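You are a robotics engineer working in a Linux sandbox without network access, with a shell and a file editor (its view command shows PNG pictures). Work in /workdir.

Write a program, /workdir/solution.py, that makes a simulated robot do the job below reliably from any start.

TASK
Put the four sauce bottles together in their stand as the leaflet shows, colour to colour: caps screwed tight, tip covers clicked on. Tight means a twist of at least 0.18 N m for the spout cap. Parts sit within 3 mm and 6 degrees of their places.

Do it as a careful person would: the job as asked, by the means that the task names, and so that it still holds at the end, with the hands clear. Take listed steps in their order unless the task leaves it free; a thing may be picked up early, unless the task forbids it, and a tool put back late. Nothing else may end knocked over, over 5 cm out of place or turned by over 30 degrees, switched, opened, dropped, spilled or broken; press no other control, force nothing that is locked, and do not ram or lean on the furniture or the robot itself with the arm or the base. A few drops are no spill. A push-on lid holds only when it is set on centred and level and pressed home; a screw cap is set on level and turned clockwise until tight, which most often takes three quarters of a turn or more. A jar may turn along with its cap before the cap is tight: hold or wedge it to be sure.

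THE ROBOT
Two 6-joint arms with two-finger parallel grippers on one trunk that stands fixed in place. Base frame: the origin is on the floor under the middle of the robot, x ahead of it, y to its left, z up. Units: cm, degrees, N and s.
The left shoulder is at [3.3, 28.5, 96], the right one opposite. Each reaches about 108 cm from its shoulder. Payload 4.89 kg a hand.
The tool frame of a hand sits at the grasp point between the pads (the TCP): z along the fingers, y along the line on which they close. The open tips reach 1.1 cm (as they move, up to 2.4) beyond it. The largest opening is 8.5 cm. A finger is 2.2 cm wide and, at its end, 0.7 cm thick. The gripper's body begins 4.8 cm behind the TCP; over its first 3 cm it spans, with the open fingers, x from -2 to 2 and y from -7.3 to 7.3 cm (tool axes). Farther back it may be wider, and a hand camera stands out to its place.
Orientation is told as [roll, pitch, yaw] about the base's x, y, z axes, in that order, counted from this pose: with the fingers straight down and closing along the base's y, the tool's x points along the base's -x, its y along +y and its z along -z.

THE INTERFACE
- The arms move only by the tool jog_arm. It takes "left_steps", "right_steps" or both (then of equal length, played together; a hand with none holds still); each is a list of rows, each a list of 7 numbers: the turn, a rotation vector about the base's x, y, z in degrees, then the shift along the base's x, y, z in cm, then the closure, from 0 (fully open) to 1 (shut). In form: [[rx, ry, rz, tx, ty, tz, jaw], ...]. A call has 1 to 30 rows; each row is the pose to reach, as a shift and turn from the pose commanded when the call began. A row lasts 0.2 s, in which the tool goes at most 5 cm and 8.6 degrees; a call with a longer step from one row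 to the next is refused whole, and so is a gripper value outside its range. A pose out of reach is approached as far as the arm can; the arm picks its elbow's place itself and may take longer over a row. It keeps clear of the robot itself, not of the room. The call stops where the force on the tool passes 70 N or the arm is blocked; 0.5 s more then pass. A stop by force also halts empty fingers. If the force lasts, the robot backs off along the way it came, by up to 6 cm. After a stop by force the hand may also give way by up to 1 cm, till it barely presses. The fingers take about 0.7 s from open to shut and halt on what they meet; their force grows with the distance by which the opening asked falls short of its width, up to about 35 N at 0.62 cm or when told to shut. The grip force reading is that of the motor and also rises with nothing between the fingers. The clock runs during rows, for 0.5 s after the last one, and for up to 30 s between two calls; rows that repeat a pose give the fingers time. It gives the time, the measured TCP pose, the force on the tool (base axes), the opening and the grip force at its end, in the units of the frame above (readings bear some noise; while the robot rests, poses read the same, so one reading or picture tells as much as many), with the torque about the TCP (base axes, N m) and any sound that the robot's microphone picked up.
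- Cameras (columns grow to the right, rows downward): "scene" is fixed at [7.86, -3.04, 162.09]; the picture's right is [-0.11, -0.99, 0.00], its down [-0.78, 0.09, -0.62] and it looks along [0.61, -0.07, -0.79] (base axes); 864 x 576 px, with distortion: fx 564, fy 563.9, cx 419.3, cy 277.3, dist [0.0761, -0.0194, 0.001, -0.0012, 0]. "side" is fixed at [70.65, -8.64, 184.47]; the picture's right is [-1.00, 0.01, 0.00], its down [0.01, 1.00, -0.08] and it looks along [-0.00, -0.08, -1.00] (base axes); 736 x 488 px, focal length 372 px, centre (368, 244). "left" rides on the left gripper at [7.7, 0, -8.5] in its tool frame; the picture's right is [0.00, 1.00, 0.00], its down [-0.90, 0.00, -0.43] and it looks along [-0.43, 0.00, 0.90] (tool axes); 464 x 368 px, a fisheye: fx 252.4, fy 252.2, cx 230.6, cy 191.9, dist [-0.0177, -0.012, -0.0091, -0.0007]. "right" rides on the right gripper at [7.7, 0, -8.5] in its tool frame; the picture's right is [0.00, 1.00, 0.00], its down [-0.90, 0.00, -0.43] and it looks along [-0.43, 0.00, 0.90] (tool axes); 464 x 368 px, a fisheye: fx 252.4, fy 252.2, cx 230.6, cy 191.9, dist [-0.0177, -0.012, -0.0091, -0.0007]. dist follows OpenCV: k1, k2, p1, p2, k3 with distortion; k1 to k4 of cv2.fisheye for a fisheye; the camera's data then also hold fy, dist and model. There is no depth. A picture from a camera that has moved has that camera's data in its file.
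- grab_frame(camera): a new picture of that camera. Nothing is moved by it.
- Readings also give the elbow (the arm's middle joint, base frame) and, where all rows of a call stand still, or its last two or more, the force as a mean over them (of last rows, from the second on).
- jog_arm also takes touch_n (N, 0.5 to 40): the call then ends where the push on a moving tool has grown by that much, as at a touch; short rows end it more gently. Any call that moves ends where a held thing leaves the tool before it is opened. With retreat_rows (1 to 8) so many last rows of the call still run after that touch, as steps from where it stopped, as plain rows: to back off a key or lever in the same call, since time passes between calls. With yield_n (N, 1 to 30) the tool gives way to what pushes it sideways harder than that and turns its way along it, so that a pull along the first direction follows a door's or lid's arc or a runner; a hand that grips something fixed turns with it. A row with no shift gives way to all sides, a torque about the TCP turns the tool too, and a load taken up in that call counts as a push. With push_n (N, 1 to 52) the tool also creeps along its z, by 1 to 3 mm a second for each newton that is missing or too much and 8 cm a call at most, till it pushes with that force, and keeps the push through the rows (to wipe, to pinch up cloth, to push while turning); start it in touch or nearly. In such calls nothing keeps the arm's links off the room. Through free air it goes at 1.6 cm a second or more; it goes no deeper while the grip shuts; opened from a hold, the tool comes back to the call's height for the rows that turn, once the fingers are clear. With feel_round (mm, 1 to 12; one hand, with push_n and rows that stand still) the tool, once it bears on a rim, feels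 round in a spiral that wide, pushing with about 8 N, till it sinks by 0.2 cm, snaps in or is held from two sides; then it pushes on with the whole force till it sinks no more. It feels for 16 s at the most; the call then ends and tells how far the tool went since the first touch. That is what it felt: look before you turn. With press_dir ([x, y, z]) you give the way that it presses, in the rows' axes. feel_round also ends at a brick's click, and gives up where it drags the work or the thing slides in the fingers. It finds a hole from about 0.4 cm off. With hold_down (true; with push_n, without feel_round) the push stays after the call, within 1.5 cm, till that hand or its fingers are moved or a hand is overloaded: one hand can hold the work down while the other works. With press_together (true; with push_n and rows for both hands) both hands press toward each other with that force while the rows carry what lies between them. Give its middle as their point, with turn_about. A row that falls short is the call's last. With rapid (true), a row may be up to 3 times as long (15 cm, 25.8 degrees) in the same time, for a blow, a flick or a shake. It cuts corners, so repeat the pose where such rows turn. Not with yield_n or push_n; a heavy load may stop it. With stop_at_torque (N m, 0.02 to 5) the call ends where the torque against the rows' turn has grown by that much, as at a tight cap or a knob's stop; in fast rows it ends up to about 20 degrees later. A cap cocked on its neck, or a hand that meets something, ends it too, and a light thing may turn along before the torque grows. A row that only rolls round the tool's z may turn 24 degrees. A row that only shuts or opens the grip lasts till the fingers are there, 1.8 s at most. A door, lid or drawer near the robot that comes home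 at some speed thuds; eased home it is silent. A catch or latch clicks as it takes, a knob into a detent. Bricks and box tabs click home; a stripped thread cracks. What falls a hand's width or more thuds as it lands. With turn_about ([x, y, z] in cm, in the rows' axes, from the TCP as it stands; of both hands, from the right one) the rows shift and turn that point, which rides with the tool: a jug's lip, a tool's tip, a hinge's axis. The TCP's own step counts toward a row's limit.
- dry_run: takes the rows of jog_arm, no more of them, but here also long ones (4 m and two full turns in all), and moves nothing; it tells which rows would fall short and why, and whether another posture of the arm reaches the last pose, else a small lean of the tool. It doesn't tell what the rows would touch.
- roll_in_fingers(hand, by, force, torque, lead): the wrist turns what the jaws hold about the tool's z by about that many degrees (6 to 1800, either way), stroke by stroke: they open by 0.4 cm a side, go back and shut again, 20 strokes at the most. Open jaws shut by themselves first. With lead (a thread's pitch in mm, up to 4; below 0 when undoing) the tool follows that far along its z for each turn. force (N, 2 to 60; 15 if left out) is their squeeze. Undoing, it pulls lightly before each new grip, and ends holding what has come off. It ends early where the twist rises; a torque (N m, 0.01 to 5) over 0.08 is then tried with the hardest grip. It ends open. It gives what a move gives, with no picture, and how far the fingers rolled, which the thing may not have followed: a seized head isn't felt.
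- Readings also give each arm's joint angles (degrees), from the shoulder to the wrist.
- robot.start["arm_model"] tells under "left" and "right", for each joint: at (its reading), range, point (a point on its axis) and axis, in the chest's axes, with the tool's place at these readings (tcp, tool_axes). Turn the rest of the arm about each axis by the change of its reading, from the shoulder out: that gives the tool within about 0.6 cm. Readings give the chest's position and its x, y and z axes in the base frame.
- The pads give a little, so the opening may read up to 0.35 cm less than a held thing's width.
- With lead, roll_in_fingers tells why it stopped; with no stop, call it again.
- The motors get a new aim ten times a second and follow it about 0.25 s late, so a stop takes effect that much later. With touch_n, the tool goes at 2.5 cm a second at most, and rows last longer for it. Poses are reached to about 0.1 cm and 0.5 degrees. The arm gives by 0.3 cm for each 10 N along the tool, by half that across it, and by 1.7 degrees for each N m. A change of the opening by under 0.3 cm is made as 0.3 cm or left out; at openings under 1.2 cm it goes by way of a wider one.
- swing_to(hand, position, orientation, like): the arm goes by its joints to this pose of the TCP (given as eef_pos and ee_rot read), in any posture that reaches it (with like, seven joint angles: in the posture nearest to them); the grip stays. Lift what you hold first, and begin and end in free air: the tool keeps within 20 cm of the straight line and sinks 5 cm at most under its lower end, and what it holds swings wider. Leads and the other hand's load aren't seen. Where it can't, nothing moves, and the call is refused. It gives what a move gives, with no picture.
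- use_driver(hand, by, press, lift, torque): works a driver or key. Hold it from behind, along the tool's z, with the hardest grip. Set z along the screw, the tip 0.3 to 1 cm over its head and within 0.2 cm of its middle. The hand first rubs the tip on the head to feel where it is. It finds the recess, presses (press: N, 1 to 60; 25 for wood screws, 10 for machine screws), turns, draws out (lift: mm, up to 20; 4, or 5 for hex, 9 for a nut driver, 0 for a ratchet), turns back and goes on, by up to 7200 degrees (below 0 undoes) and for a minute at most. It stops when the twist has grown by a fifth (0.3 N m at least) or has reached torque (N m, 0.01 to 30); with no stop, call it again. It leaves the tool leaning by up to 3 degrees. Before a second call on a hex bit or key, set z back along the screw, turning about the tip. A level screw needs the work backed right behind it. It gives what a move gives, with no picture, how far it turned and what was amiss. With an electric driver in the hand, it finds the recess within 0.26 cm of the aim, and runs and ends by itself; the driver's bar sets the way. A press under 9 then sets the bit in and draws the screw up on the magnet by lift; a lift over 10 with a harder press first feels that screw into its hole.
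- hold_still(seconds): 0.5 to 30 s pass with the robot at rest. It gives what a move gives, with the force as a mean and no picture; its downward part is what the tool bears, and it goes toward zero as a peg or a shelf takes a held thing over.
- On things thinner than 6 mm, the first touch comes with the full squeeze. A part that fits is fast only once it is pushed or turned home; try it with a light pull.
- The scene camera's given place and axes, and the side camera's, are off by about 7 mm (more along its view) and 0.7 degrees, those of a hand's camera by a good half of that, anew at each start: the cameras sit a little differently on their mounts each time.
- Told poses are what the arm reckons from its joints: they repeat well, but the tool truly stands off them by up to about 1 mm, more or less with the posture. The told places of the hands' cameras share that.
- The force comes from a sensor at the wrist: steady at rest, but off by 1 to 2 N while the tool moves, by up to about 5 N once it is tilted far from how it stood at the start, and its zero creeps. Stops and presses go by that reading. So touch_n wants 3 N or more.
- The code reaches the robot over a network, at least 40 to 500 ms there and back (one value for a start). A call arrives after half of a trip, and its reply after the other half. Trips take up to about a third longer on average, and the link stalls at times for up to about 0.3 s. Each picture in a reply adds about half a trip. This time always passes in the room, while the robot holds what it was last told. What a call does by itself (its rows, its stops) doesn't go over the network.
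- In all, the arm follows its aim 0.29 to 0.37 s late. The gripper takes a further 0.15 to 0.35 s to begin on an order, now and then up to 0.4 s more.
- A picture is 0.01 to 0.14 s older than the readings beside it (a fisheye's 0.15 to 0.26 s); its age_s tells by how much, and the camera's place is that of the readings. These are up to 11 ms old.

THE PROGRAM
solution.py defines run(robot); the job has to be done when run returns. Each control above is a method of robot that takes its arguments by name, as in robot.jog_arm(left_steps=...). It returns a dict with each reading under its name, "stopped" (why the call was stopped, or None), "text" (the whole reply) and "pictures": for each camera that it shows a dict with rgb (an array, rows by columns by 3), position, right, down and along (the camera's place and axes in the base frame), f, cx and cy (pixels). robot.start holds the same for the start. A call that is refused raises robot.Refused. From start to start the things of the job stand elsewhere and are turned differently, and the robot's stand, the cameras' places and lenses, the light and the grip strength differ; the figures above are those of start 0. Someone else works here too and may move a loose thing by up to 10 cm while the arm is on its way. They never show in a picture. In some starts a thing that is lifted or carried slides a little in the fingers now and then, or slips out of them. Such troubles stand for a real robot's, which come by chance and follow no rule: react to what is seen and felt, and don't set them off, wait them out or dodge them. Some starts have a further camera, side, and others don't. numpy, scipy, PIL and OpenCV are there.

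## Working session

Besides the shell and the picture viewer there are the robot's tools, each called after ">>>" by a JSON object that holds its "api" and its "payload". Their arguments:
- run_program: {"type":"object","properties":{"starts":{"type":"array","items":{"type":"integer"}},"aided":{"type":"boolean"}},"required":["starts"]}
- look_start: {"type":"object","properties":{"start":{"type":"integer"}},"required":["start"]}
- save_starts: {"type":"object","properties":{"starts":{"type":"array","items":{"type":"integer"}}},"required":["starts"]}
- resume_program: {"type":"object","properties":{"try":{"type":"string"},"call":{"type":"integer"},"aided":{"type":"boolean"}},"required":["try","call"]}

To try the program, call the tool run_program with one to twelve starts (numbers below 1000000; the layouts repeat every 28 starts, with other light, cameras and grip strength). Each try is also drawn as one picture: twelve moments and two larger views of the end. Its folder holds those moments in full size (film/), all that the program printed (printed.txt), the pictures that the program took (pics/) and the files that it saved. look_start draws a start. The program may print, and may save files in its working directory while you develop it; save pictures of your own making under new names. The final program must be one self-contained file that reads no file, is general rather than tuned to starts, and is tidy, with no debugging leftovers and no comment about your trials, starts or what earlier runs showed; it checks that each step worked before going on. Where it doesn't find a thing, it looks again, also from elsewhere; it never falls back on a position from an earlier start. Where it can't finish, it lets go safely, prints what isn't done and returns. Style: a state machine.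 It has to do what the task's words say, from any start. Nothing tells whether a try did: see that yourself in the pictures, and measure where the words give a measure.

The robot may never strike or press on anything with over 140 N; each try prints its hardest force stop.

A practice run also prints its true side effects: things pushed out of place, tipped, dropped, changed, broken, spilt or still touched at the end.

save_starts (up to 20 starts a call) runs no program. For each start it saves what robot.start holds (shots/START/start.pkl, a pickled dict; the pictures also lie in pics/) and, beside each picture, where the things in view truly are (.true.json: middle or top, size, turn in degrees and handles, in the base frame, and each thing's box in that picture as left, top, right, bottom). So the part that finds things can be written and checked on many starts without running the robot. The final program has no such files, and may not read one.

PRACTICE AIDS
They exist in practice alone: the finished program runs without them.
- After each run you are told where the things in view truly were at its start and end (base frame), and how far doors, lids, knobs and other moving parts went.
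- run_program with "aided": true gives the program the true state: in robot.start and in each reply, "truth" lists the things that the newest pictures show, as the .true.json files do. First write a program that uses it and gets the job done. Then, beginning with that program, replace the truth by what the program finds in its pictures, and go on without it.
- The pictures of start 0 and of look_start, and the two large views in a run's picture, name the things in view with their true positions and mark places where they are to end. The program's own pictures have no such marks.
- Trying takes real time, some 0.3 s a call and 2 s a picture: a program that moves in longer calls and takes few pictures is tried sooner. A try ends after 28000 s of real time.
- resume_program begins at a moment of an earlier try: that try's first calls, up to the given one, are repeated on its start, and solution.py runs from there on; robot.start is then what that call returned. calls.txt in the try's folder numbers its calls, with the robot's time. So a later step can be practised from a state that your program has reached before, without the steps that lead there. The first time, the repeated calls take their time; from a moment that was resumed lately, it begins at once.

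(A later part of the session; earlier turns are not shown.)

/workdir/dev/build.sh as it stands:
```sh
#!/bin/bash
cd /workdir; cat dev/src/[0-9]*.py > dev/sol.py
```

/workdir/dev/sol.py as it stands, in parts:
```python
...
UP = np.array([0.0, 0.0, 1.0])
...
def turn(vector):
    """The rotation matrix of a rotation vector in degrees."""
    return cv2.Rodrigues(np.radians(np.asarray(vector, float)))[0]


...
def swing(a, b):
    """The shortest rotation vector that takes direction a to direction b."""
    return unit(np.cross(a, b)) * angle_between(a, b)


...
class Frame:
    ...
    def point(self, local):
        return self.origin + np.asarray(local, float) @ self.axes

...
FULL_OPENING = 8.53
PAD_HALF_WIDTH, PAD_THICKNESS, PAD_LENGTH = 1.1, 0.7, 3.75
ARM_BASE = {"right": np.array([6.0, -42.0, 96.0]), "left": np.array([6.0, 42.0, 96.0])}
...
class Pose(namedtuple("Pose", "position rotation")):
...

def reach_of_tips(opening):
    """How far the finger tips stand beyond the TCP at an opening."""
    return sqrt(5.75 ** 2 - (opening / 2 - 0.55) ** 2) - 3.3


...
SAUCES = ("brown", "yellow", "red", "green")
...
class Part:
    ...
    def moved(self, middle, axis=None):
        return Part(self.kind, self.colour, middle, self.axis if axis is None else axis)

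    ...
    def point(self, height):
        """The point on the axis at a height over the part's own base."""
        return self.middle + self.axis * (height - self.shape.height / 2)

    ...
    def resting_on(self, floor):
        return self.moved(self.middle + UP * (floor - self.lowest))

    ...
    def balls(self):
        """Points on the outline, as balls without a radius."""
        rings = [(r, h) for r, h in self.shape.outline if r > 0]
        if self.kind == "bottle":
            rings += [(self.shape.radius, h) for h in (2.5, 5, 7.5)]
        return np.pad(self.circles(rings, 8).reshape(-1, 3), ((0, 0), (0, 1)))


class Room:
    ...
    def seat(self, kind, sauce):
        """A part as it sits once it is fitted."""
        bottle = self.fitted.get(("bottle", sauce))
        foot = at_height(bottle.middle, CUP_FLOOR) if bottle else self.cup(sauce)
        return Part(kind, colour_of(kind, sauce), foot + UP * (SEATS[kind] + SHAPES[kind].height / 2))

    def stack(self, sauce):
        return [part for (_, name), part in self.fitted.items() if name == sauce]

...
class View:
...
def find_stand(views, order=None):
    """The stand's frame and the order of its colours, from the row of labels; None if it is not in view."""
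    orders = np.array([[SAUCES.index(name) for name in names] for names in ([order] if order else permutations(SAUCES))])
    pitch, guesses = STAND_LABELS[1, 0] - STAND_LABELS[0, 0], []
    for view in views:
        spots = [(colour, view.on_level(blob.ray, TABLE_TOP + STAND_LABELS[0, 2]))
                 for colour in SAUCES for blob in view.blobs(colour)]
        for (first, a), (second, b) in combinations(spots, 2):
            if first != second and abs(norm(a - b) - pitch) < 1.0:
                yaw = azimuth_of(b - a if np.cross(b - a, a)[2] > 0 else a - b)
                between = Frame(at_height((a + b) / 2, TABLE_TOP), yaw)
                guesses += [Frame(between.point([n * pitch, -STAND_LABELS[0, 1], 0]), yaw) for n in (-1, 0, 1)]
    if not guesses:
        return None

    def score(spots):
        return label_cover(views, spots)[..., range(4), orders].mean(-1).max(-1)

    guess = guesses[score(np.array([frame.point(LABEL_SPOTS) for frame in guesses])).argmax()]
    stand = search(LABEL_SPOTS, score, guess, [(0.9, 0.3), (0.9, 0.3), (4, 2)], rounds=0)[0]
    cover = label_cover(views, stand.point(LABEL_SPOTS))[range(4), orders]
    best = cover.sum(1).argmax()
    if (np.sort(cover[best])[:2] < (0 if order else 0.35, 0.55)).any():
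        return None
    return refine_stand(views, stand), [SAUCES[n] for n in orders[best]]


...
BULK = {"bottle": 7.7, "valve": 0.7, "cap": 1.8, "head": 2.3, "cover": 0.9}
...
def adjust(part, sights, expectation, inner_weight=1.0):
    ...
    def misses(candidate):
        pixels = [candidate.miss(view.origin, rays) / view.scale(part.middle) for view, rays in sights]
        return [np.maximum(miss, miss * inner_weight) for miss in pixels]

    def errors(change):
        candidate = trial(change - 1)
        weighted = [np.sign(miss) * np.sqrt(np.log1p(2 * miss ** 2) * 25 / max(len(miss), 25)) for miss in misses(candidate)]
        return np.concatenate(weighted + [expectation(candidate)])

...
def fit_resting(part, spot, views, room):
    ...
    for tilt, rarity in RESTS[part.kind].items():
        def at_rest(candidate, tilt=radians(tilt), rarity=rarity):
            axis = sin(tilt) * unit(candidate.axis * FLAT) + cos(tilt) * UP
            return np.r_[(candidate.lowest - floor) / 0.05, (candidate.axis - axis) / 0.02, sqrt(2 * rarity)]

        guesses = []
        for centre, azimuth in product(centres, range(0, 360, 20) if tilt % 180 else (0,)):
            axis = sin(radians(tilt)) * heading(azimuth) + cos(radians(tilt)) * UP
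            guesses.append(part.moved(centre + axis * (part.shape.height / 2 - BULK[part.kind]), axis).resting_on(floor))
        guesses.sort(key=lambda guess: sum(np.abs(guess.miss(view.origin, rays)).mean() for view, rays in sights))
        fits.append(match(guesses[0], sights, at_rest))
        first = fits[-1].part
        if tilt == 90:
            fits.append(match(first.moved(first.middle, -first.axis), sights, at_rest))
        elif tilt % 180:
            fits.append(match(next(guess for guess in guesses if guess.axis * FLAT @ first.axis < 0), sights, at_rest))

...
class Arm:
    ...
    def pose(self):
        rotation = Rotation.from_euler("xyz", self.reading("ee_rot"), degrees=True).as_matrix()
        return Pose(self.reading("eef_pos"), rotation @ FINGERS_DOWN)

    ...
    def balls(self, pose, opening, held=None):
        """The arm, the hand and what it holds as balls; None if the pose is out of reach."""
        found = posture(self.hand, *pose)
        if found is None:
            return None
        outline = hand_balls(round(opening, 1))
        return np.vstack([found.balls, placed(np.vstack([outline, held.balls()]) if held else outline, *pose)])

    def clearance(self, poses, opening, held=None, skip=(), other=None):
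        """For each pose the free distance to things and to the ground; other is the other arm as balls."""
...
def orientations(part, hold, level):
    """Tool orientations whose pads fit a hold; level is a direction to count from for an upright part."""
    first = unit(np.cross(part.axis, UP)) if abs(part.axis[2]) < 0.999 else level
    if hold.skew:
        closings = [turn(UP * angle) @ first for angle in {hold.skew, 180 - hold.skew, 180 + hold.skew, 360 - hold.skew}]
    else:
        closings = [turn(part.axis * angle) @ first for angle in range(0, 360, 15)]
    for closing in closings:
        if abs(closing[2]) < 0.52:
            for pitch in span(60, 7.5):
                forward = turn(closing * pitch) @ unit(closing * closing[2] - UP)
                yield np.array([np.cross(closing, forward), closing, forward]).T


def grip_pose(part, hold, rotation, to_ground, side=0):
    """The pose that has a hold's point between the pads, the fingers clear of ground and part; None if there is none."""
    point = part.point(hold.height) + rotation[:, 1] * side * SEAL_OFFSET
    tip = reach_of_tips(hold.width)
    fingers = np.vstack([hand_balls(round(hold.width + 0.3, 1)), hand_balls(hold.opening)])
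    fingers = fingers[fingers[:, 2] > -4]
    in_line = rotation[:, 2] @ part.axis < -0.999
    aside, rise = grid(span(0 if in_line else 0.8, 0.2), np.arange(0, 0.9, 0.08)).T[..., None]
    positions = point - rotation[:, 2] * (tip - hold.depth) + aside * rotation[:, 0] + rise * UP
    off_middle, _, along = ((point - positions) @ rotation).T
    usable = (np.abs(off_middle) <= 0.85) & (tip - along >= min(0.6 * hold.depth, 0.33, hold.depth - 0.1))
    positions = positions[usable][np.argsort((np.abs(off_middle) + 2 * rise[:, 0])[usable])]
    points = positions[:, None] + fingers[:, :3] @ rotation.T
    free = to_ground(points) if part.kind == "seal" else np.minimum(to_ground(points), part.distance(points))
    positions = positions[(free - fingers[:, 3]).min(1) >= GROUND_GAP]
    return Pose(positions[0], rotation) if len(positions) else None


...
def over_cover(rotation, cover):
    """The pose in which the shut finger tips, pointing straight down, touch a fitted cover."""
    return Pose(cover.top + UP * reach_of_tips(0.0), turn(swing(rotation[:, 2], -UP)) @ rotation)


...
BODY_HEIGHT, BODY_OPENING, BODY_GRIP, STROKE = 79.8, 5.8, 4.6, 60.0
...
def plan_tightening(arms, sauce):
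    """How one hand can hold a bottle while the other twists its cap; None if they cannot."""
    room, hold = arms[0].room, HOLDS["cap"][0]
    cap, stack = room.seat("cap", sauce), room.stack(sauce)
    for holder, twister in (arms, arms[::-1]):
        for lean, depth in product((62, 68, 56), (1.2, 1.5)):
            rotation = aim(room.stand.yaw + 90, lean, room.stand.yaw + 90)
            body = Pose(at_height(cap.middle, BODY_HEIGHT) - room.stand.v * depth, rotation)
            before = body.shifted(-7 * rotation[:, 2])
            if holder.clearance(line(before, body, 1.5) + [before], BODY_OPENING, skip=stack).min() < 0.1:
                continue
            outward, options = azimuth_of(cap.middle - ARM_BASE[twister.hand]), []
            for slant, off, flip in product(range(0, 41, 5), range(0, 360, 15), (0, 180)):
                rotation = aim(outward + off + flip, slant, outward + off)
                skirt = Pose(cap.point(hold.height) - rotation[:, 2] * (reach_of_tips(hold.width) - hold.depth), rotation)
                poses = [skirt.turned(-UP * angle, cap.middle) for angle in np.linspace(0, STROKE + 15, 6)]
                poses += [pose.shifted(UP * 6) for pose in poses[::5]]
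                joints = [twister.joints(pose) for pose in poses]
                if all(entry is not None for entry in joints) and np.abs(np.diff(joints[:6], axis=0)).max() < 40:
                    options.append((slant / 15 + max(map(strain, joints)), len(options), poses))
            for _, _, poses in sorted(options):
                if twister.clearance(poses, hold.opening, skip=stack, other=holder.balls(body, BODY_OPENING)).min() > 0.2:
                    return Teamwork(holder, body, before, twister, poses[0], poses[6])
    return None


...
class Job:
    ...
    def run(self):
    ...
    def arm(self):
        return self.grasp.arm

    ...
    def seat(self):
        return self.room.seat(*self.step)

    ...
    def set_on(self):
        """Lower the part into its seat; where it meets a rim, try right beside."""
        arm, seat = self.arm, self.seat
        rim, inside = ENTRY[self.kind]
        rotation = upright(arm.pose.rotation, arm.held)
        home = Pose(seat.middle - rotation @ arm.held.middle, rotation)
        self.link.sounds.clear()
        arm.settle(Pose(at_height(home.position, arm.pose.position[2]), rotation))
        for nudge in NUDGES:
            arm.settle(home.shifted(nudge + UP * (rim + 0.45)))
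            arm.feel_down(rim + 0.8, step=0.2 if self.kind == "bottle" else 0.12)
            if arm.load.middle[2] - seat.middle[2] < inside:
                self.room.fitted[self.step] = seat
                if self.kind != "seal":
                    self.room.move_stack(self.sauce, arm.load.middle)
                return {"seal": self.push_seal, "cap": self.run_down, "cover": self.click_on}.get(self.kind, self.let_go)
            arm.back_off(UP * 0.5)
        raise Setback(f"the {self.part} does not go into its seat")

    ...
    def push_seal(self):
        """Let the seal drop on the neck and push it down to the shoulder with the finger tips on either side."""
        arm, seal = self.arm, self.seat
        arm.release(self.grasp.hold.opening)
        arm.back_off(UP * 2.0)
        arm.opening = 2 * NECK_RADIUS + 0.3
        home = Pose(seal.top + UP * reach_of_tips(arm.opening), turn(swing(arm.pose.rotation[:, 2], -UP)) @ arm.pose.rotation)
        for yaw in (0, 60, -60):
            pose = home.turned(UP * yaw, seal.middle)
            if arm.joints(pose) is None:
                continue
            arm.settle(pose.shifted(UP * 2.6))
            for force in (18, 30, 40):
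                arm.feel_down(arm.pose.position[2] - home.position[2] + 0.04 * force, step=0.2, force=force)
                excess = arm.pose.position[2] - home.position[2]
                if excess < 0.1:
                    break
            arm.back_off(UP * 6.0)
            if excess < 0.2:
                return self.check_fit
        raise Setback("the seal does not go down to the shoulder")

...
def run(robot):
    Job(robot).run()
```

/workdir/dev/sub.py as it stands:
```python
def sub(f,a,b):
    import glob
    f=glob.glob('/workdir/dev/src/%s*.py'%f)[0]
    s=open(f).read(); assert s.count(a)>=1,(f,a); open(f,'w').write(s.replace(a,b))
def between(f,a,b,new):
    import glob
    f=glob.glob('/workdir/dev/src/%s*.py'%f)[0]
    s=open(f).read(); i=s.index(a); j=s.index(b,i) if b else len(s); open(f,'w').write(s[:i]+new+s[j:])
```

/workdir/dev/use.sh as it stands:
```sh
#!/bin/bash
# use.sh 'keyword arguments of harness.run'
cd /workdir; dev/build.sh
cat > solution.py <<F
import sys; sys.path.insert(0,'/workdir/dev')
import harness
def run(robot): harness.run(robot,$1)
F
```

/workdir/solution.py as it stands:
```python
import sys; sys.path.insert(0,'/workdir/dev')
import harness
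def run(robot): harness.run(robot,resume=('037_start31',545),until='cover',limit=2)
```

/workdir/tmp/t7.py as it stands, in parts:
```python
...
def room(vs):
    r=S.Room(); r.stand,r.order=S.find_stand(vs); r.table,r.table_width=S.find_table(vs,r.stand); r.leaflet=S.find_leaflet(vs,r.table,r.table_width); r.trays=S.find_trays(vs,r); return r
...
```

```bash
cd /workdir/dev; grep -n "turn(swing(.*\[:, 2\], -UP))" src/*; python - <<'F'
from sub import *
sub('1_','PAD_HALF_WIDTH, PAD_THICKNESS, PAD_LENGTH = 1.1, 0.7, 3.75','PAD_HALF_WIDTH = 1.1')
sub('1_','''def reach_of_tips(''','''def plumb(rotation):
    """The nearest tool orientation with the fingers straight down."""
    return turn(swing(rotation[:, 2], -UP)) @ rotation


def reach_of_tips(''')
sub('7_','turn(swing(rotation[:, 2], -UP)) @ rotation','plumb(rotation)')
sub('8_','turn(swing(arm.pose.rotation[:, 2], -UP)) @ arm.pose.rotation','plumb(arm.pose.rotation)')
sub('4_','''    orders = np.array([[SAUCES.index(name) for name in names] for names in ([order] if order else permutations(SAUCES))])''',
'''    orders = np.array([[SAUCES.index(name) for name in order]] if order else list(permutations(range(4))))''')
sub('5_','''        weighted = [np.sign(miss) * np.sqrt(np.log1p(2 * miss ** 2) * 25 / max(len(miss), 25)) for miss in misses(candidate)]''',
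'''        weighted = [np.sign(miss) * np.sqrt(np.log1p(2 * miss ** 2) * 25 / max(len(miss), 25))
                    for miss in misses(candidate)]''')
sub('5_','''            guesses.append(part.moved(centre + axis * (part.shape.height / 2 - BULK[part.kind]), axis).resting_on(floor))''',
'''            middle = centre + axis * (part.shape.height / 2 - BULK[part.kind])
            guesses.append(part.moved(middle, axis).resting_on(floor))''')
sub('7_','''        closings = [turn(UP * angle) @ first for angle in {hold.skew, 180 - hold.skew, 180 + hold.skew, 360 - hold.skew}]''',
'''        angles = {hold.skew, 180 - hold.skew, 180 + hold.skew, 360 - hold.skew}
        closings = [turn(UP * angle) @ first for angle in angles]''')
sub('7_','''"""The pose that has a hold's point between the pads, the fingers clear of ground and part; None if there is none."""''',
'''"""The pose with a hold's point between the pads and the fingers clear of all else; None if there is none."""''')
sub('7_','''                skirt = Pose(cap.point(hold.height) - rotation[:, 2] * (reach_of_tips(hold.width) - hold.depth), rotation)''',
'''                skirt = Pose(cap.point(hold.height) - rotation[:, 2] * overreach, rotation)''')
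sub('7_','''    cap, stack = room.seat("cap", sauce), room.stack(sauce)
''','''    cap, stack, overreach = room.seat("cap", sauce), room.stack(sauce), reach_of_tips(hold.width) - hold.depth
''')
sub('7_','''            for _, _, poses in sorted(options):
                if twister.clearance(poses, hold.opening, skip=stack, other=holder.balls(body, BODY_OPENING)).min() > 0.2:''',
'''            holding = holder.balls(body, BODY_OPENING)
            for _, _, poses in sorted(options):
                if twister.clearance(poses, hold.opening, skip=stack, other=holding).min() > 0.2:''')
sub('8_','''                return {"seal": self.push_seal, "cap": self.run_down, "cover": self.click_on}.get(self.kind, self.let_go)''',
'''                finishes = {"seal": self.push_seal, "cap": self.run_down, "cover": self.click_on}
                return finishes.get(self.kind, self.let_go)''')
F
./build.sh; awk 'length>120{print FILENAME": "FNR": "length}' src/*.py
cat > pack.sh <<'F'
#!/bin/bash
# pack.sh 'keyword arguments of harness.run' : program and harness in one file
cd /workdir; dev/build.sh
{ cat dev/sol.py; echo; echo 'import types; S=types.SimpleNamespace(**globals())'; sed -e '/^import sol as S/d' -e '/sys.path.insert/d' -e 's/^def run(/def dev_run(/' dev/harness.py; echo "def run(robot): dev_run(robot,$1)"; } > solution.py
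F
chmod +x pack.sh; cp sol.py ../solution.py; cd ..; python -c "import solution"
```

```text
src/7_plan.py:106:    return Pose(cover.top + UP * reach_of_tips(0.0), turn(swing(rotation[:, 2], -UP)) @ rotation)
src/8_job.py:312:        home = Pose(seal.top + UP * reach_of_tips(arm.opening), turn(swing(arm.pose.rotation[:, 2], -UP)) @ arm.pose.rotation)
src/8_job.py:343:            arm.settle(Pose(regrip, turn(swing(arm.pose.rotation[:, 2], -UP)) @ arm.pose.rotation))
```

```bash
cd /workdir; dev/pack.sh "limit=8,secs=20000"; python -c "import solution; print(solution.S.Job)"; tail -3 solution.py; df -h /workdir | tail -1; du -sh runs
```

```text
<class 'solution.Job'>
    except Exception: traceback.print_exc(file=sys.stdout)
    print('calls',P.n,'t',P.last['t'],'cpu %.0f'%time.process_time(),'setbacks',sum(job.setbacks.values()))
def run(robot): dev_run(robot,limit=8,secs=20000)
/dev/vda        252G  3.8G   78G   5% /
2.2G	runs
```

>>> {"api": "run_program", "payload": {"starts": [56,58,60,61,62,63,64,65]}}

```text
start 56: the program ran to its end; ended at 9 s after 5 calls; force stops 0; side effects: none; picture: runs/041_start56/film.png
truly, at the start (base frame, cm): bottle stand middle [66.0, -7.0, 74.4], turned -45.0 degrees; chocolate bottle middle [46.9, 17.7, 79.1], turned -45.0 degrees; neck seal middle [38.0, 16.0, 73.6], turned -45.0 degrees; drip valve middle [62.1, -25.7, 73.0], turned 165.0 degrees; caramel bottle middle [64.9, 8.7, 78.5], turned 49.0 degrees; neck seal middle [44.4, 9.6, 73.6], turned -45.0 degrees; drip valve middle [86.5, -27.5, 73.6], turned -45.0 degrees; berry bottle middle [53.5, -15.3, 78.5], turned 121.0 degrees; neck seal middle [36.6, 8.2, 73.6], turned -45.0 degrees; drip valve middle [76.3, -43.1, 73.0], turned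 -115.0 degrees; mint bottle middle [51.2, -5.9, 78.5], turned -128.0 degrees; neck seal middle [43.7, 1.8, 73.6], turned -45.0 degrees; drip valve middle [94.5, -45.9, 73.0], turned -3.0 degrees; spout cap middle [100.8, -42.4, 73.7], turned -49.0 degrees; tip cover middle [70.1, -36.3, 72.7], turned 132.0 degrees; spout cap middle [96.0, -26.5, 75.3], turned -45.0 degrees
truly, at the end (base frame, cm): bottle stand middle [66.0, -7.0, 74.4], turned -45.0 degrees; chocolate bottle middle [46.9, 17.7, 79.1], turned -45.0 degrees; neck seal middle [38.0, 16.0, 73.6], turned -45.0 degrees; drip valve middle [62.1, -25.7, 73.0], turned 165.0 degrees; caramel bottle middle [64.9, 8.7, 78.5], turned 49.0 degrees; neck seal middle [44.4, 9.6, 73.6], turned -45.0 degrees; drip valve middle [86.5, -27.5, 73.6], turned -45.0 degrees; berry bottle middle [53.5, -15.3, 78.5], turned 121.0 degrees; neck seal middle [36.6, 8.2, 73.6], turned -45.0 degrees; drip valve middle [76.3, -43.1, 73.0], turned -115.0 degrees; mint bottle middle [51.2, -5.9, 78.5], turned -128.0 degrees; neck seal middle [43.7, 1.8, 73.6], turned -45.0 degrees; drip valve middle [94.5, -45.9, 73.0], turned -3.0 degrees; spout cap middle [100.8, -42.4, 73.7], turned -49.0 degrees; tip cover middle [70.1, -36.3, 72.7], turned 132.0 degrees; spout cap middle [96.0, -26.5, 75.3], turned -45.0 degrees
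Traceback (most recent call last):
  File "solution.py", line 2260, in dev_run
    try: job.run()
         ~~~~~~~^^
  File "solution.py", line 1740, in run
    state = state()
  File "solution.py", line 2243, in g
    n=P.n; r=f(job)
             ~^^^^^
  File "solution.py", line 1796, in survey
    views = self.look_over_table()
  File "solution.py", line 1783, in look_over_table
    pictures.append(arm.picture())
                    ~~~~~~~~~~~^^
  File "solution.py", line 1402, in picture
    return self.link.robot.grab_frame(camera=self.hand)["pictures"][self.hand]
           ~~~~~~~~~~~~~~~~~~~~~~~~~~^^^^^^^^^^^^^^^^^^
  File "solution.py", line 2227, in grab_frame
    pickle.dump(e,open(f'log/{s.n:04d}.pkl','wb')); print(s.n,s.state,'picture',camera,file=s.calls,flush=True)
    ~~~~~~~~~~~^^^^^^^^^^^^^^^^^^^^^^^^^^^^^^^^^^^
_pickle.PicklingError: Can't pickle <class '<run_path>.Room'>: import of module '<run_path>' failed
calls 5 t 9.1 cpu 0 setbacks 0

start 58: the program ran to its end; ended at 11 s after 6 calls; force stops 0; side effects: none; picture: runs/041_start58/film.png
truly, at the start (base frame, cm): bottle stand middle [73.6, 9.4, 74.4], turned -43.0 degrees; chocolate bottle middle [54.0, 31.9, 79.1], turned -45.0 degrees; neck seal middle [45.1, 30.1, 73.6], turned -45.0 degrees; drip valve middle [66.0, -7.7, 73.0], turned 59.0 degrees; caramel bottle middle [34.1, 19.4, 78.5], turned -128.0 degrees; neck seal middle [51.5, 23.7, 73.6], turned -45.0 degrees; drip valve middle [91.8, -13.6, 73.6], turned -42.0 degrees; berry bottle middle [61.7, 4.7, 78.5], turned -117.0 degrees; neck seal middle [43.7, 22.3, 73.6], turned -45.0 degrees; drip valve middle [67.6, -14.4, 73.0], turned 38.0 degrees; mint bottle middle [64.8, 29.6, 79.1], turned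 -162.0 degrees; neck seal middle [50.8, 16.0, 73.6], turned -45.0 degrees; drip valve middle [98.1, -31.2, 73.0], turned -156.0 degrees; spout cap middle [108.4, -17.8, 73.7], turned 134.0 degrees; tip cover middle [71.8, -6.8, 72.7], turned -63.0 degrees; spout cap middle [104.1, -25.1, 74.2], turned 170.0 degrees
truly, at the end (base frame, cm): bottle stand middle [73.6, 9.4, 74.4], turned -43.0 degrees; chocolate bottle middle [54.0, 31.9, 79.1], turned -45.0 degrees; neck seal middle [45.1, 30.1, 73.6], turned -45.0 degrees; drip valve middle [66.0, -7.7, 73.0], turned 59.0 degrees; caramel bottle middle [34.1, 19.4, 78.5], turned -128.0 degrees; neck seal middle [51.5, 23.7, 73.6], turned -45.0 degrees; drip valve middle [91.8, -13.6, 73.6], turned -42.0 degrees; berry bottle middle [61.7, 4.7, 78.5], turned -117.0 degrees; neck seal middle [43.7, 22.3, 73.6], turned -45.0 degrees; drip valve middle [67.6, -14.4, 73.0], turned 38.0 degrees; mint bottle middle [64.8, 29.6, 79.1], turned -162.0 degrees; neck seal middle [50.8, 16.0, 73.6], turned -45.0 degrees; drip valve middle [98.1, -31.2, 73.0], turned -156.0 degrees; spout cap middle [108.4, -17.8, 73.7], turned 134.0 degrees; tip cover middle [71.8, -6.8, 72.7], turned -63.0 degrees; spout cap middle [104.1, -25.1, 74.2], turned 170.0 degrees
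Traceback (most recent call last):
  File "solution.py", line 2260, in dev_run
    try: job.run()
         ~~~~~~~^^
  File "solution.py", line 1740, in run
    state = state()
  File "solution.py", line 2243, in g
    n=P.n; r=f(job)
             ~^^^^^
  File "solution.py", line 1796, in survey
    views = self.look_over_table()
  File "solution.py", line 1783, in look_over_table
    pictures.append(arm.picture())
                    ~~~~~~~~~~~^^
  File "solution.py", line 1402, in picture
    return self.link.robot.grab_frame(camera=self.hand)["pictures"][self.hand]
           ~~~~~~~~~~~~~~~~~~~~~~~~~~^^^^^^^^^^^^^^^^^^
  File "solution.py", line 2227, in grab_frame
    pickle.dump(e,open(f'log/{s.n:04d}.pkl','wb')); print(s.n,s.state,'picture',camera,file=s.calls,flush=True)
    ~~~~~~~~~~~^^^^^^^^^^^^^^^^^^^^^^^^^^^^^^^^^^^
_pickle.PicklingError: Can't pickle <class '<run_path>.Room'>: import of module '<run_path>' failed
calls 6 t 11.4 cpu 0 setbacks 0

start 60: the program ran to its end; ended at 11 s after 5 calls; force stops 0; side effects: none; picture: runs/041_start60/film.png
truly, at the start (base frame, cm): bottle stand middle [64.4, -7.5, 74.4], turned -44.0 degrees; chocolate bottle middle [46.9, 17.7, 79.1], turned -45.0 degrees; neck seal middle [38.0, 16.0, 73.6], turned -45.0 degrees; drip valve middle [55.1, -15.7, 73.0], turned 85.0 degrees; caramel bottle middle [64.4, 38.2, 78.5], turned 58.0 degrees; neck seal middle [44.4, 9.6, 73.6], turned -45.0 degrees; drip valve middle [86.5, -27.5, 73.6], turned -45.0 degrees; berry bottle middle [30.6, -1.1, 78.5], turned -144.0 degrees; neck seal middle [36.6, 8.2, 73.6], turned -45.0 degrees; drip valve middle [88.7, -50.4, 73.0], turned -15.0 degrees; mint bottle middle [72.0, 4.5, 78.5], turned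 -174.0 degrees; neck seal middle [43.7, 1.8, 73.6], turned -45.0 degrees; drip valve middle [73.5, -39.0, 73.0], turned 45.0 degrees; spout cap middle [91.0, -45.3, 73.7], turned -156.0 degrees; tip cover middle [84.8, -3.7, 72.7], turned 68.0 degrees; spout cap middle [96.0, -26.5, 75.3], turned -45.0 degrees
truly, at the end (base frame, cm): bottle stand middle [64.4, -7.5, 74.4], turned -44.0 degrees; chocolate bottle middle [46.9, 17.7, 79.1], turned -45.0 degrees; neck seal middle [38.0, 16.0, 73.6], turned -45.0 degrees; drip valve middle [55.1, -15.7, 73.0], turned 85.0 degrees; caramel bottle middle [64.4, 38.2, 78.5], turned 58.0 degrees; neck seal middle [44.4, 9.6, 73.6], turned -45.0 degrees; drip valve middle [86.5, -27.5, 73.6], turned -45.0 degrees; berry bottle middle [30.6, -1.1, 78.5], turned -144.0 degrees; neck seal middle [36.6, 8.2, 73.6], turned -45.0 degrees; drip valve middle [88.7, -50.4, 73.0], turned -15.0 degrees; mint bottle middle [72.0, 4.5, 78.5], turned -174.0 degrees; neck seal middle [43.7, 1.8, 73.6], turned -45.0 degrees; drip valve middle [73.5, -39.0, 73.0], turned 45.0 degrees; spout cap middle [91.0, -45.3, 73.7], turned -156.0 degrees; tip cover middle [84.8, -3.7, 72.7], turned 68.0 degrees; spout cap middle [96.0, -26.5, 75.3], turned -45.0 degrees
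Traceback (most recent call last):
  File "solution.py", line 2260, in dev_run
    try: job.run()
         ~~~~~~~^^
  File "solution.py", line 1740, in run
    state = state()
  File "solution.py", line 2243, in g
    n=P.n; r=f(job)
             ~^^^^^
  File "solution.py", line 1796, in survey
    views = self.look_over_table()
  File "solution.py", line 1783, in look_over_table
    pictures.append(arm.picture())
                    ~~~~~~~~~~~^^
  File "solution.py", line 1402, in picture
    return self.link.robot.grab_frame(camera=self.hand)["pictures"][self.hand]
           ~~~~~~~~~~~~~~~~~~~~~~~~~~^^^^^^^^^^^^^^^^^^
  File "solution.py", line 2227, in grab_frame
    pickle.dump(e,open(f'log/{s.n:04d}.pkl','wb')); print(s.n,s.state,'picture',camera,file=s.calls,flush=True)
    ~~~~~~~~~~~^^^^^^^^^^^^^^^^^^^^^^^^^^^^^^^^^^^
_pickle.PicklingError: Can't pickle <class '<run_path>.Room'>: import of module '<run_path>' failed
calls 5 t 10.4 cpu 0 setbacks 0

start 61: the program ran to its end; ended at 13 s after 5 calls; force stops 0; side effects: none; picture: runs/041_start61/film.png
truly, at the start (base frame, cm): bottle stand middle [75.7, -11.1, 74.4], turned -45.0 degrees; chocolate bottle middle [57.5, 14.2, 79.1], turned -45.0 degrees; neck seal middle [48.7, 12.4, 73.6], turned -45.0 degrees; drip valve middle [96.8, -55.5, 73.0], turned 78.0 degrees; caramel bottle middle [59.5, 22.8, 79.1], turned -45.0 degrees; neck seal middle [55.0, 6.1, 73.6], turned -45.0 degrees; drip valve middle [97.1, -31.1, 73.6], turned -45.0 degrees; berry bottle middle [65.7, -19.8, 78.5], turned -94.0 degrees; neck seal middle [47.2, 4.7, 73.6], turned -45.0 degrees; drip valve middle [76.7, -27.6, 73.0], turned 51.0 degrees; mint bottle middle [79.9, 1.8, 78.5],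 turned 141.0 degrees; neck seal middle [54.3, -1.7, 73.6], turned -45.0 degrees; drip valve middle [97.4, -37.8, 73.6], turned -45.0 degrees; spout cap middle [105.9, -22.2, 75.3], turned -45.0 degrees; tip cover middle [76.0, -32.9, 72.7], turned 53.0 degrees; spout cap middle [105.0, -48.3, 74.2], turned 162.0 degrees
truly, at the end (base frame, cm): bottle stand middle [75.7, -11.1, 74.4], turned -45.0 degrees; chocolate bottle middle [57.5, 14.2, 79.1], turned -45.0 degrees; neck seal middle [48.7, 12.4, 73.6], turned -45.0 degrees; drip valve middle [96.8, -55.5, 73.0], turned 78.0 degrees; caramel bottle middle [59.5, 22.8, 79.1], turned -45.0 degrees; neck seal middle [55.0, 6.1, 73.6], turned -45.0 degrees; drip valve middle [97.1, -31.1, 73.6], turned -45.0 degrees; berry bottle middle [65.7, -19.8, 78.5], turned -94.0 degrees; neck seal middle [47.2, 4.7, 73.6], turned -45.0 degrees; drip valve middle [76.7, -27.6, 73.0], turned 51.0 degrees; mint bottle middle [79.9, 1.8, 78.5], turned 141.0 degrees; neck seal middle [54.3, -1.7, 73.6], turned -45.0 degrees; drip valve middle [97.4, -37.8, 73.6], turned -45.0 degrees; spout cap middle [105.9, -22.2, 75.3], turned -45.0 degrees; tip cover middle [76.0, -32.9, 72.7], turned 53.0 degrees; spout cap middle [105.0, -48.3, 74.2], turned 162.0 degrees
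Traceback (most recent call last):
  File "solution.py", line 2260, in dev_run
    try: job.run()
         ~~~~~~~^^
  File "solution.py", line 1740, in run
    state = state()
  File "solution.py", line 2243, in g
    n=P.n; r=f(job)
             ~^^^^^
  File "solution.py", line 1796, in survey
    views = self.look_over_table()
  File "solution.py", line 1783, in look_over_table
    pictures.append(arm.picture())
                    ~~~~~~~~~~~^^
  File "solution.py", line 1402, in picture
    return self.link.robot.grab_frame(camera=self.hand)["pictures"][self.hand]
           ~~~~~~~~~~~~~~~~~~~~~~~~~~^^^^^^^^^^^^^^^^^^
  File "solution.py", line 2227, in grab_frame
    pickle.dump(e,open(f'log/{s.n:04d}.pkl','wb')); print(s.n,s.state,'picture',camera,file=s.calls,flush=True)
    ~~~~~~~~~~~^^^^^^^^^^^^^^^^^^^^^^^^^^^^^^^^^^^
_pickle.PicklingError: Can't pickle <class '<run_path>.Room'>: import of module '<run_path>' failed
calls 5 t 12.1 cpu 0 setbacks 0

start 62: the program ran to its end; ended at 11 s after 5 calls; force stops 0; side effects: none; picture: runs/041_start62/film.png
truly, at the start (base frame, cm): bottle stand middle [76.2, -9.0, 74.4], turned -46.0 degrees; chocolate bottle middle [57.5, 14.2, 79.1], turned -45.0 degrees; neck seal middle [48.6, 12.4, 73.6], turned -45.0 degrees; drip valve middle [103.8, -45.5, 73.0], turned 62.0 degrees; caramel bottle middle [66.7, 30.8, 78.5], turned 46.0 degrees; neck seal middle [55.0, 6.1, 73.6], turned -45.0 degrees; drip valve middle [97.1, -31.0, 73.6], turned -45.0 degrees; berry bottle middle [55.8, -14.9, 78.5], turned 161.0 degrees; neck seal middle [47.2, 4.7, 73.6], turned -45.0 degrees; drip valve middle [88.1, -45.3, 73.0], turned 81.0 degrees; mint bottle middle [50.3, -8.8, 78.5],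 turned -54.0 degrees; neck seal middle [54.3, -1.7, 73.6], turned -45.0 degrees; drip valve middle [91.5, -51.4, 73.0], turned 154.0 degrees; spout cap middle [105.9, -22.2, 75.3], turned -45.0 degrees; tip cover middle [77.9, -26.7, 72.7], turned -105.0 degrees; spout cap middle [99.4, -54.8, 74.2], turned 78.0 degrees
truly, at the end (base frame, cm): bottle stand middle [76.2, -9.0, 74.4], turned -46.0 degrees; chocolate bottle middle [57.5, 14.2, 79.1], turned -45.0 degrees; neck seal middle [48.6, 12.4, 73.6], turned -45.0 degrees; drip valve middle [103.8, -45.5, 73.0], turned 62.0 degrees; caramel bottle middle [66.7, 30.8, 78.5], turned 46.0 degrees; neck seal middle [55.0, 6.1, 73.6], turned -45.0 degrees; drip valve middle [97.1, -31.0, 73.6], turned -45.0 degrees; berry bottle middle [55.8, -14.9, 78.5], turned 161.0 degrees; neck seal middle [47.2, 4.7, 73.6], turned -45.0 degrees; drip valve middle [88.1, -45.3, 73.0], turned 81.0 degrees; mint bottle middle [50.3, -8.8, 78.5], turned -54.0 degrees; neck seal middle [54.3, -1.7, 73.6], turned -45.0 degrees; drip valve middle [91.5, -51.4, 73.0], turned 154.0 degrees; spout cap middle [105.9, -22.2, 75.3], turned -45.0 degrees; tip cover middle [77.9, -26.7, 72.7], turned -105.0 degrees; spout cap middle [99.4, -54.8, 74.2], turned 78.0 degrees
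Traceback (most recent call last):
  File "solution.py", line 2260, in dev_run
    try: job.run()
         ~~~~~~~^^
  File "solution.py", line 1740, in run
    state = state()
  File "solution.py", line 2243, in g
    n=P.n; r=f(job)
             ~^^^^^
  File "solution.py", line 1796, in survey
    views = self.look_over_table()
  File "solution.py", line 1783, in look_over_table
    pictures.append(arm.picture())
                    ~~~~~~~~~~~^^
  File "solution.py", line 1402, in picture
    return self.link.robot.grab_frame(camera=self.hand)["pictures"][self.hand]
           ~~~~~~~~~~~~~~~~~~~~~~~~~~^^^^^^^^^^^^^^^^^^
  File "solution.py", line 2227, in grab_frame
    pickle.dump(e,open(f'log/{s.n:04d}.pkl','wb')); print(s.n,s.state,'picture',camera,file=s.calls,flush=True)
    ~~~~~~~~~~~^^^^^^^^^^^^^^^^^^^^^^^^^^^^^^^^^^^
_pickle.PicklingError: Can't pickle <class '<run_path>.Room'>: import of module '<run_path>' failed
calls 5 t 10.3 cpu 0 setbacks 0

start 63: the program ran to its end; ended at 11 s after 5 calls; force stops 0; side effects: none; picture: runs/041_start63/film.png
truly, at the start (base frame, cm): bottle stand middle [69.5, -3.5, 74.4], turned -45.0 degrees; chocolate bottle middle [50.4, 21.3, 79.1], turned -45.0 degrees; neck seal middle [41.6, 19.5, 73.6], turned -45.0 degrees; drip valve middle [85.1, -18.3, 73.6], turned -45.0 degrees; caramel bottle middle [39.3, 1.9, 78.5], turned 121.0 degrees; neck seal middle [47.9, 13.2, 73.6], turned -45.0 degrees; drip valve middle [90.0, -24.0, 73.6], turned -45.0 degrees; berry bottle middle [55.6, -12.0, 78.5], turned -104.0 degrees; neck seal middle [40.2, 11.7, 73.6], turned -45.0 degrees; drip valve middle [70.9, -30.2, 73.0], turned 109.0 degrees; mint bottle middle [82.5, 3.4, 78.5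], turned -61.0 degrees; neck seal middle [47.2, 5.4, 73.6], turned -45.0 degrees; drip valve middle [76.2, -37.1, 73.0], turned 80.0 degrees; spout cap middle [98.9, -15.1, 75.3], turned -45.0 degrees; tip cover middle [66.7, -12.7, 72.7], turned 74.0 degrees; spout cap middle [105.6, -31.7, 74.2], turned -18.0 degrees
truly, at the end (base frame, cm): bottle stand middle [69.5, -3.5, 74.4], turned -45.0 degrees; chocolate bottle middle [50.4, 21.3, 79.1], turned -45.0 degrees; neck seal middle [41.6, 19.5, 73.6], turned -45.0 degrees; drip valve middle [85.1, -18.3, 73.6], turned -45.0 degrees; caramel bottle middle [39.3, 1.9, 78.5], turned 121.0 degrees; neck seal middle [47.9, 13.2, 73.6], turned -45.0 degrees; drip valve middle [90.0, -24.0, 73.6], turned -45.0 degrees; berry bottle middle [55.6, -12.0, 78.5], turned -104.0 degrees; neck seal middle [40.2, 11.7, 73.6], turned -45.0 degrees; drip valve middle [70.9, -30.2, 73.0], turned 109.0 degrees; mint bottle middle [82.5, 3.4, 78.5], turned -61.0 degrees; neck seal middle [47.2, 5.4, 73.6], turned -45.0 degrees; drip valve middle [76.2, -37.1, 73.0], turned 80.0 degrees; spout cap middle [98.9, -15.1, 75.3], turned -45.0 degrees; tip cover middle [66.7, -12.7, 72.7], turned 74.0 degrees; spout cap middle [105.6, -31.7, 74.2], turned -18.0 degrees
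Traceback (most recent call last):
  File "solution.py", line 2260, in dev_run
    try: job.run()
         ~~~~~~~^^
  File "solution.py", line 1740, in run
    state = state()
  File "solution.py", line 2243, in g
    n=P.n; r=f(job)
             ~^^^^^
  File "solution.py", line 1796, in survey
    views = self.look_over_table()
  File "solution.py", line 1783, in look_over_table
    pictures.append(arm.picture())
                    ~~~~~~~~~~~^^
  File "solution.py", line 1402, in picture
    return self.link.robot.grab_frame(camera=self.hand)["pictures"][self.hand]
           ~~~~~~~~~~~~~~~~~~~~~~~~~~^^^^^^^^^^^^^^^^^^
  File "solution.py", line 2227, in grab_frame
    pickle.dump(e,open(f'log/{s.n:04d}.pkl','wb')); print(s.n,s.state,'picture',camera,file=s.calls,flush=True)
    ~~~~~~~~~~~^^^^^^^^^^^^^^^^^^^^^^^^^^^^^^^^^^^
_pickle.PicklingError: Can't pickle <class '<run_path>.Room'>: import of module '<run_path>' failed
calls 5 t 11.0 cpu 0 setbacks 0

start 64: the program ran to its end; ended at 9 s after 4 calls; force stops 0; side effects: none; picture: runs/041_start64/film.png
truly, at the start (base frame, cm): bottle stand middle [68.4, -4.2, 74.4], turned -41.0 degrees; chocolate bottle middle [50.4, 21.3, 79.1], turned -45.0 degrees; neck seal middle [41.6, 19.5, 73.6], turned -45.0 degrees; drip valve middle [85.6, 4.2, 73.0], turned 39.0 degrees; caramel bottle middle [76.0, 14.7, 78.5], turned 87.0 degrees; neck seal middle [47.9, 13.1, 73.6], turned -45.0 degrees; drip valve middle [90.0, -24.0, 73.6], turned -45.0 degrees; berry bottle middle [45.2, -4.8, 78.5], turned 83.0 degrees; neck seal middle [40.2, 11.7, 73.6], turned -45.0 degrees; drip valve middle [67.6, -18.0, 73.0], turned -169.0 degrees; mint bottle middle [34.2, 5.6, 78.5], turned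 -177.0 degrees; neck seal middle [47.2, 5.4, 73.6], turned -45.0 degrees; drip valve middle [90.4, -30.7, 73.6], turned -45.0 degrees; spout cap middle [89.9, -48.8, 73.7], turned -146.0 degrees; tip cover middle [97.0, -36.5, 72.7], turned -112.0 degrees; spout cap middle [105.5, -33.4, 74.2], turned 11.0 degrees
truly, at the end (base frame, cm): bottle stand middle [68.4, -4.2, 74.4], turned -41.0 degrees; chocolate bottle middle [50.4, 21.3, 79.1], turned -45.0 degrees; neck seal middle [41.6, 19.5, 73.6], turned -45.0 degrees; drip valve middle [85.6, 4.2, 73.0], turned 39.0 degrees; caramel bottle middle [76.0, 14.7, 78.5], turned 87.0 degrees; neck seal middle [47.9, 13.1, 73.6], turned -45.0 degrees; drip valve middle [90.0, -24.0, 73.6], turned -45.0 degrees; berry bottle middle [45.2, -4.8, 78.5], turned 83.0 degrees; neck seal middle [40.2, 11.7, 73.6], turned -45.0 degrees; drip valve middle [67.6, -18.0, 73.0], turned -169.0 degrees; mint bottle middle [34.2, 5.6, 78.5], turned -177.0 degrees; neck seal middle [47.2, 5.4, 73.6], turned -45.0 degrees; drip valve middle [90.4, -30.7, 73.6], turned -45.0 degrees; spout cap middle [89.9, -48.8, 73.7], turned -146.0 degrees; tip cover middle [97.0, -36.5, 72.7], turned -112.0 degrees; spout cap middle [105.5, -33.4, 74.2], turned 11.0 degrees
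Traceback (most recent call last):
  File "solution.py", line 2260, in dev_run
    try: job.run()
         ~~~~~~~^^
  File "solution.py", line 1740, in run
    state = state()
  File "solution.py", line 2243, in g
    n=P.n; r=f(job)
             ~^^^^^
  File "solution.py", line 1796, in survey
    views = self.look_over_table()
  File "solution.py", line 1783, in look_over_table
    pictures.append(arm.picture())
                    ~~~~~~~~~~~^^
  File "solution.py", line 1402, in picture
    return self.link.robot.grab_frame(camera=self.hand)["pictures"][self.hand]
           ~~~~~~~~~~~~~~~~~~~~~~~~~~^^^^^^^^^^^^^^^^^^
  File "solution.py", line 2227, in grab_frame
    pickle.dump(e,open(f'log/{s.n:04d}.pkl','wb')); print(s.n,s.state,'picture',camera,file=s.calls,flush=True)
    ~~~~~~~~~~~^^^^^^^^^^^^^^^^^^^^^^^^^^^^^^^^^^^
_pickle.PicklingError: Can't pickle <class '<run_path>.Room'>: import of module '<run_path>' failed
calls 4 t 8.2 cpu 0 setbacks 0

start 65: the program ran to its end; ended at 11 s after 5 calls; force stops 0; side effects: none; picture: runs/041_start65/film.png
truly, at the start (base frame, cm): bottle stand middle [71.7, 0.3, 74.4], turned -44.0 degrees; chocolate bottle middle [54.0, 24.8, 79.1], turned -45.0 degrees; neck seal middle [45.1, 23.0, 73.6], turned -45.0 degrees; drip valve middle [60.8, -10.3, 73.0], turned 103.0 degrees; caramel bottle middle [56.9, 32.4, 79.1], turned 144.0 degrees; neck seal middle [51.5, 16.7, 73.6], turned -45.0 degrees; drip valve middle [92.7, -19.1, 73.6], turned -42.0 degrees; berry bottle middle [76.8, 43.0, 78.5], turned -146.0 degrees; neck seal middle [43.7, 15.3, 73.6], turned -45.0 degrees; drip valve middle [80.1, 14.2, 73.0], turned 69.0 degrees; mint bottle middle [67.0, 24.3, 79.1],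 turned -66.0 degrees; neck seal middle [50.8, 8.9, 73.6], turned -45.0 degrees; drip valve middle [86.6, 9.3, 73.0], turned 178.0 degrees; spout cap middle [86.7, -39.9, 73.7], turned -148.0 degrees; tip cover middle [73.1, -24.7, 72.7], turned -54.0 degrees; spout cap middle [79.8, -29.3, 74.2], turned -13.0 degrees
truly, at the end (base frame, cm): bottle stand middle [71.7, 0.3, 74.4], turned -44.0 degrees; chocolate bottle middle [54.0, 24.8, 79.1], turned -45.0 degrees; neck seal middle [45.1, 23.0, 73.6], turned -45.0 degrees; drip valve middle [60.8, -10.3, 73.0], turned 103.0 degrees; caramel bottle middle [56.9, 32.4, 79.1], turned 144.0 degrees; neck seal middle [51.5, 16.7, 73.6], turned -45.0 degrees; drip valve middle [92.7, -19.1, 73.6], turned -42.0 degrees; berry bottle middle [76.8, 43.0, 78.5], turned -146.0 degrees; neck seal middle [43.7, 15.3, 73.6], turned -45.0 degrees; drip valve middle [80.1, 14.2, 73.0], turned 69.0 degrees; mint bottle middle [67.0, 24.3, 79.1], turned -66.0 degrees; neck seal middle [50.8, 8.9, 73.6], turned -45.0 degrees; drip valve middle [86.6, 9.3, 73.0], turned 178.0 degrees; spout cap middle [86.7, -39.9, 73.7], turned -148.0 degrees; tip cover middle [73.1, -24.7, 72.7], turned -54.0 degrees; spout cap middle [79.8, -29.3, 74.2], turned -13.0 degrees
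Traceback (most recent call last):
  File "solution.py", line 2260, in dev_run
    try: job.run()
         ~~~~~~~^^
  File "solution.py", line 1740, in run
    state = state()
  File "solution.py", line 2243, in g
    n=P.n; r=f(job)
             ~^^^^^
  File "solution.py", line 1796, in survey
    views = self.look_over_table()
  File "solution.py", line 1783, in look_over_table
    pictures.append(arm.picture())
                    ~~~~~~~~~~~^^
  File "solution.py", line 1402, in picture
    return self.link.robot.grab_frame(camera=self.hand)["pictures"][self.hand]
           ~~~~~~~~~~~~~~~~~~~~~~~~~~^^^^^^^^^^^^^^^^^^
  File "solution.py", line 2227, in grab_frame
    pickle.dump(e,open(f'log/{s.n:04d}.pkl','wb')); print(s.n,s.state,'picture',camera,file=s.calls,flush=True)
    ~~~~~~~~~~~^^^^^^^^^^^^^^^^^^^^^^^^^^^^^^^^^^^
_pickle.PicklingError: Can't pickle <class '<run_path>.Room'>: import of module '<run_path>' failed
calls 5 t 11.0 cpu 0 setbacks 0
```

```bash
cd /workdir; rm dev/pack.sh; dev/use.sh "limit=8,secs=20000"; cat solution.py
```

```text
import sys; sys.path.insert(0,'/workdir/dev')
import harness
def run(robot): harness.run(robot,limit=8,secs=20000)
```

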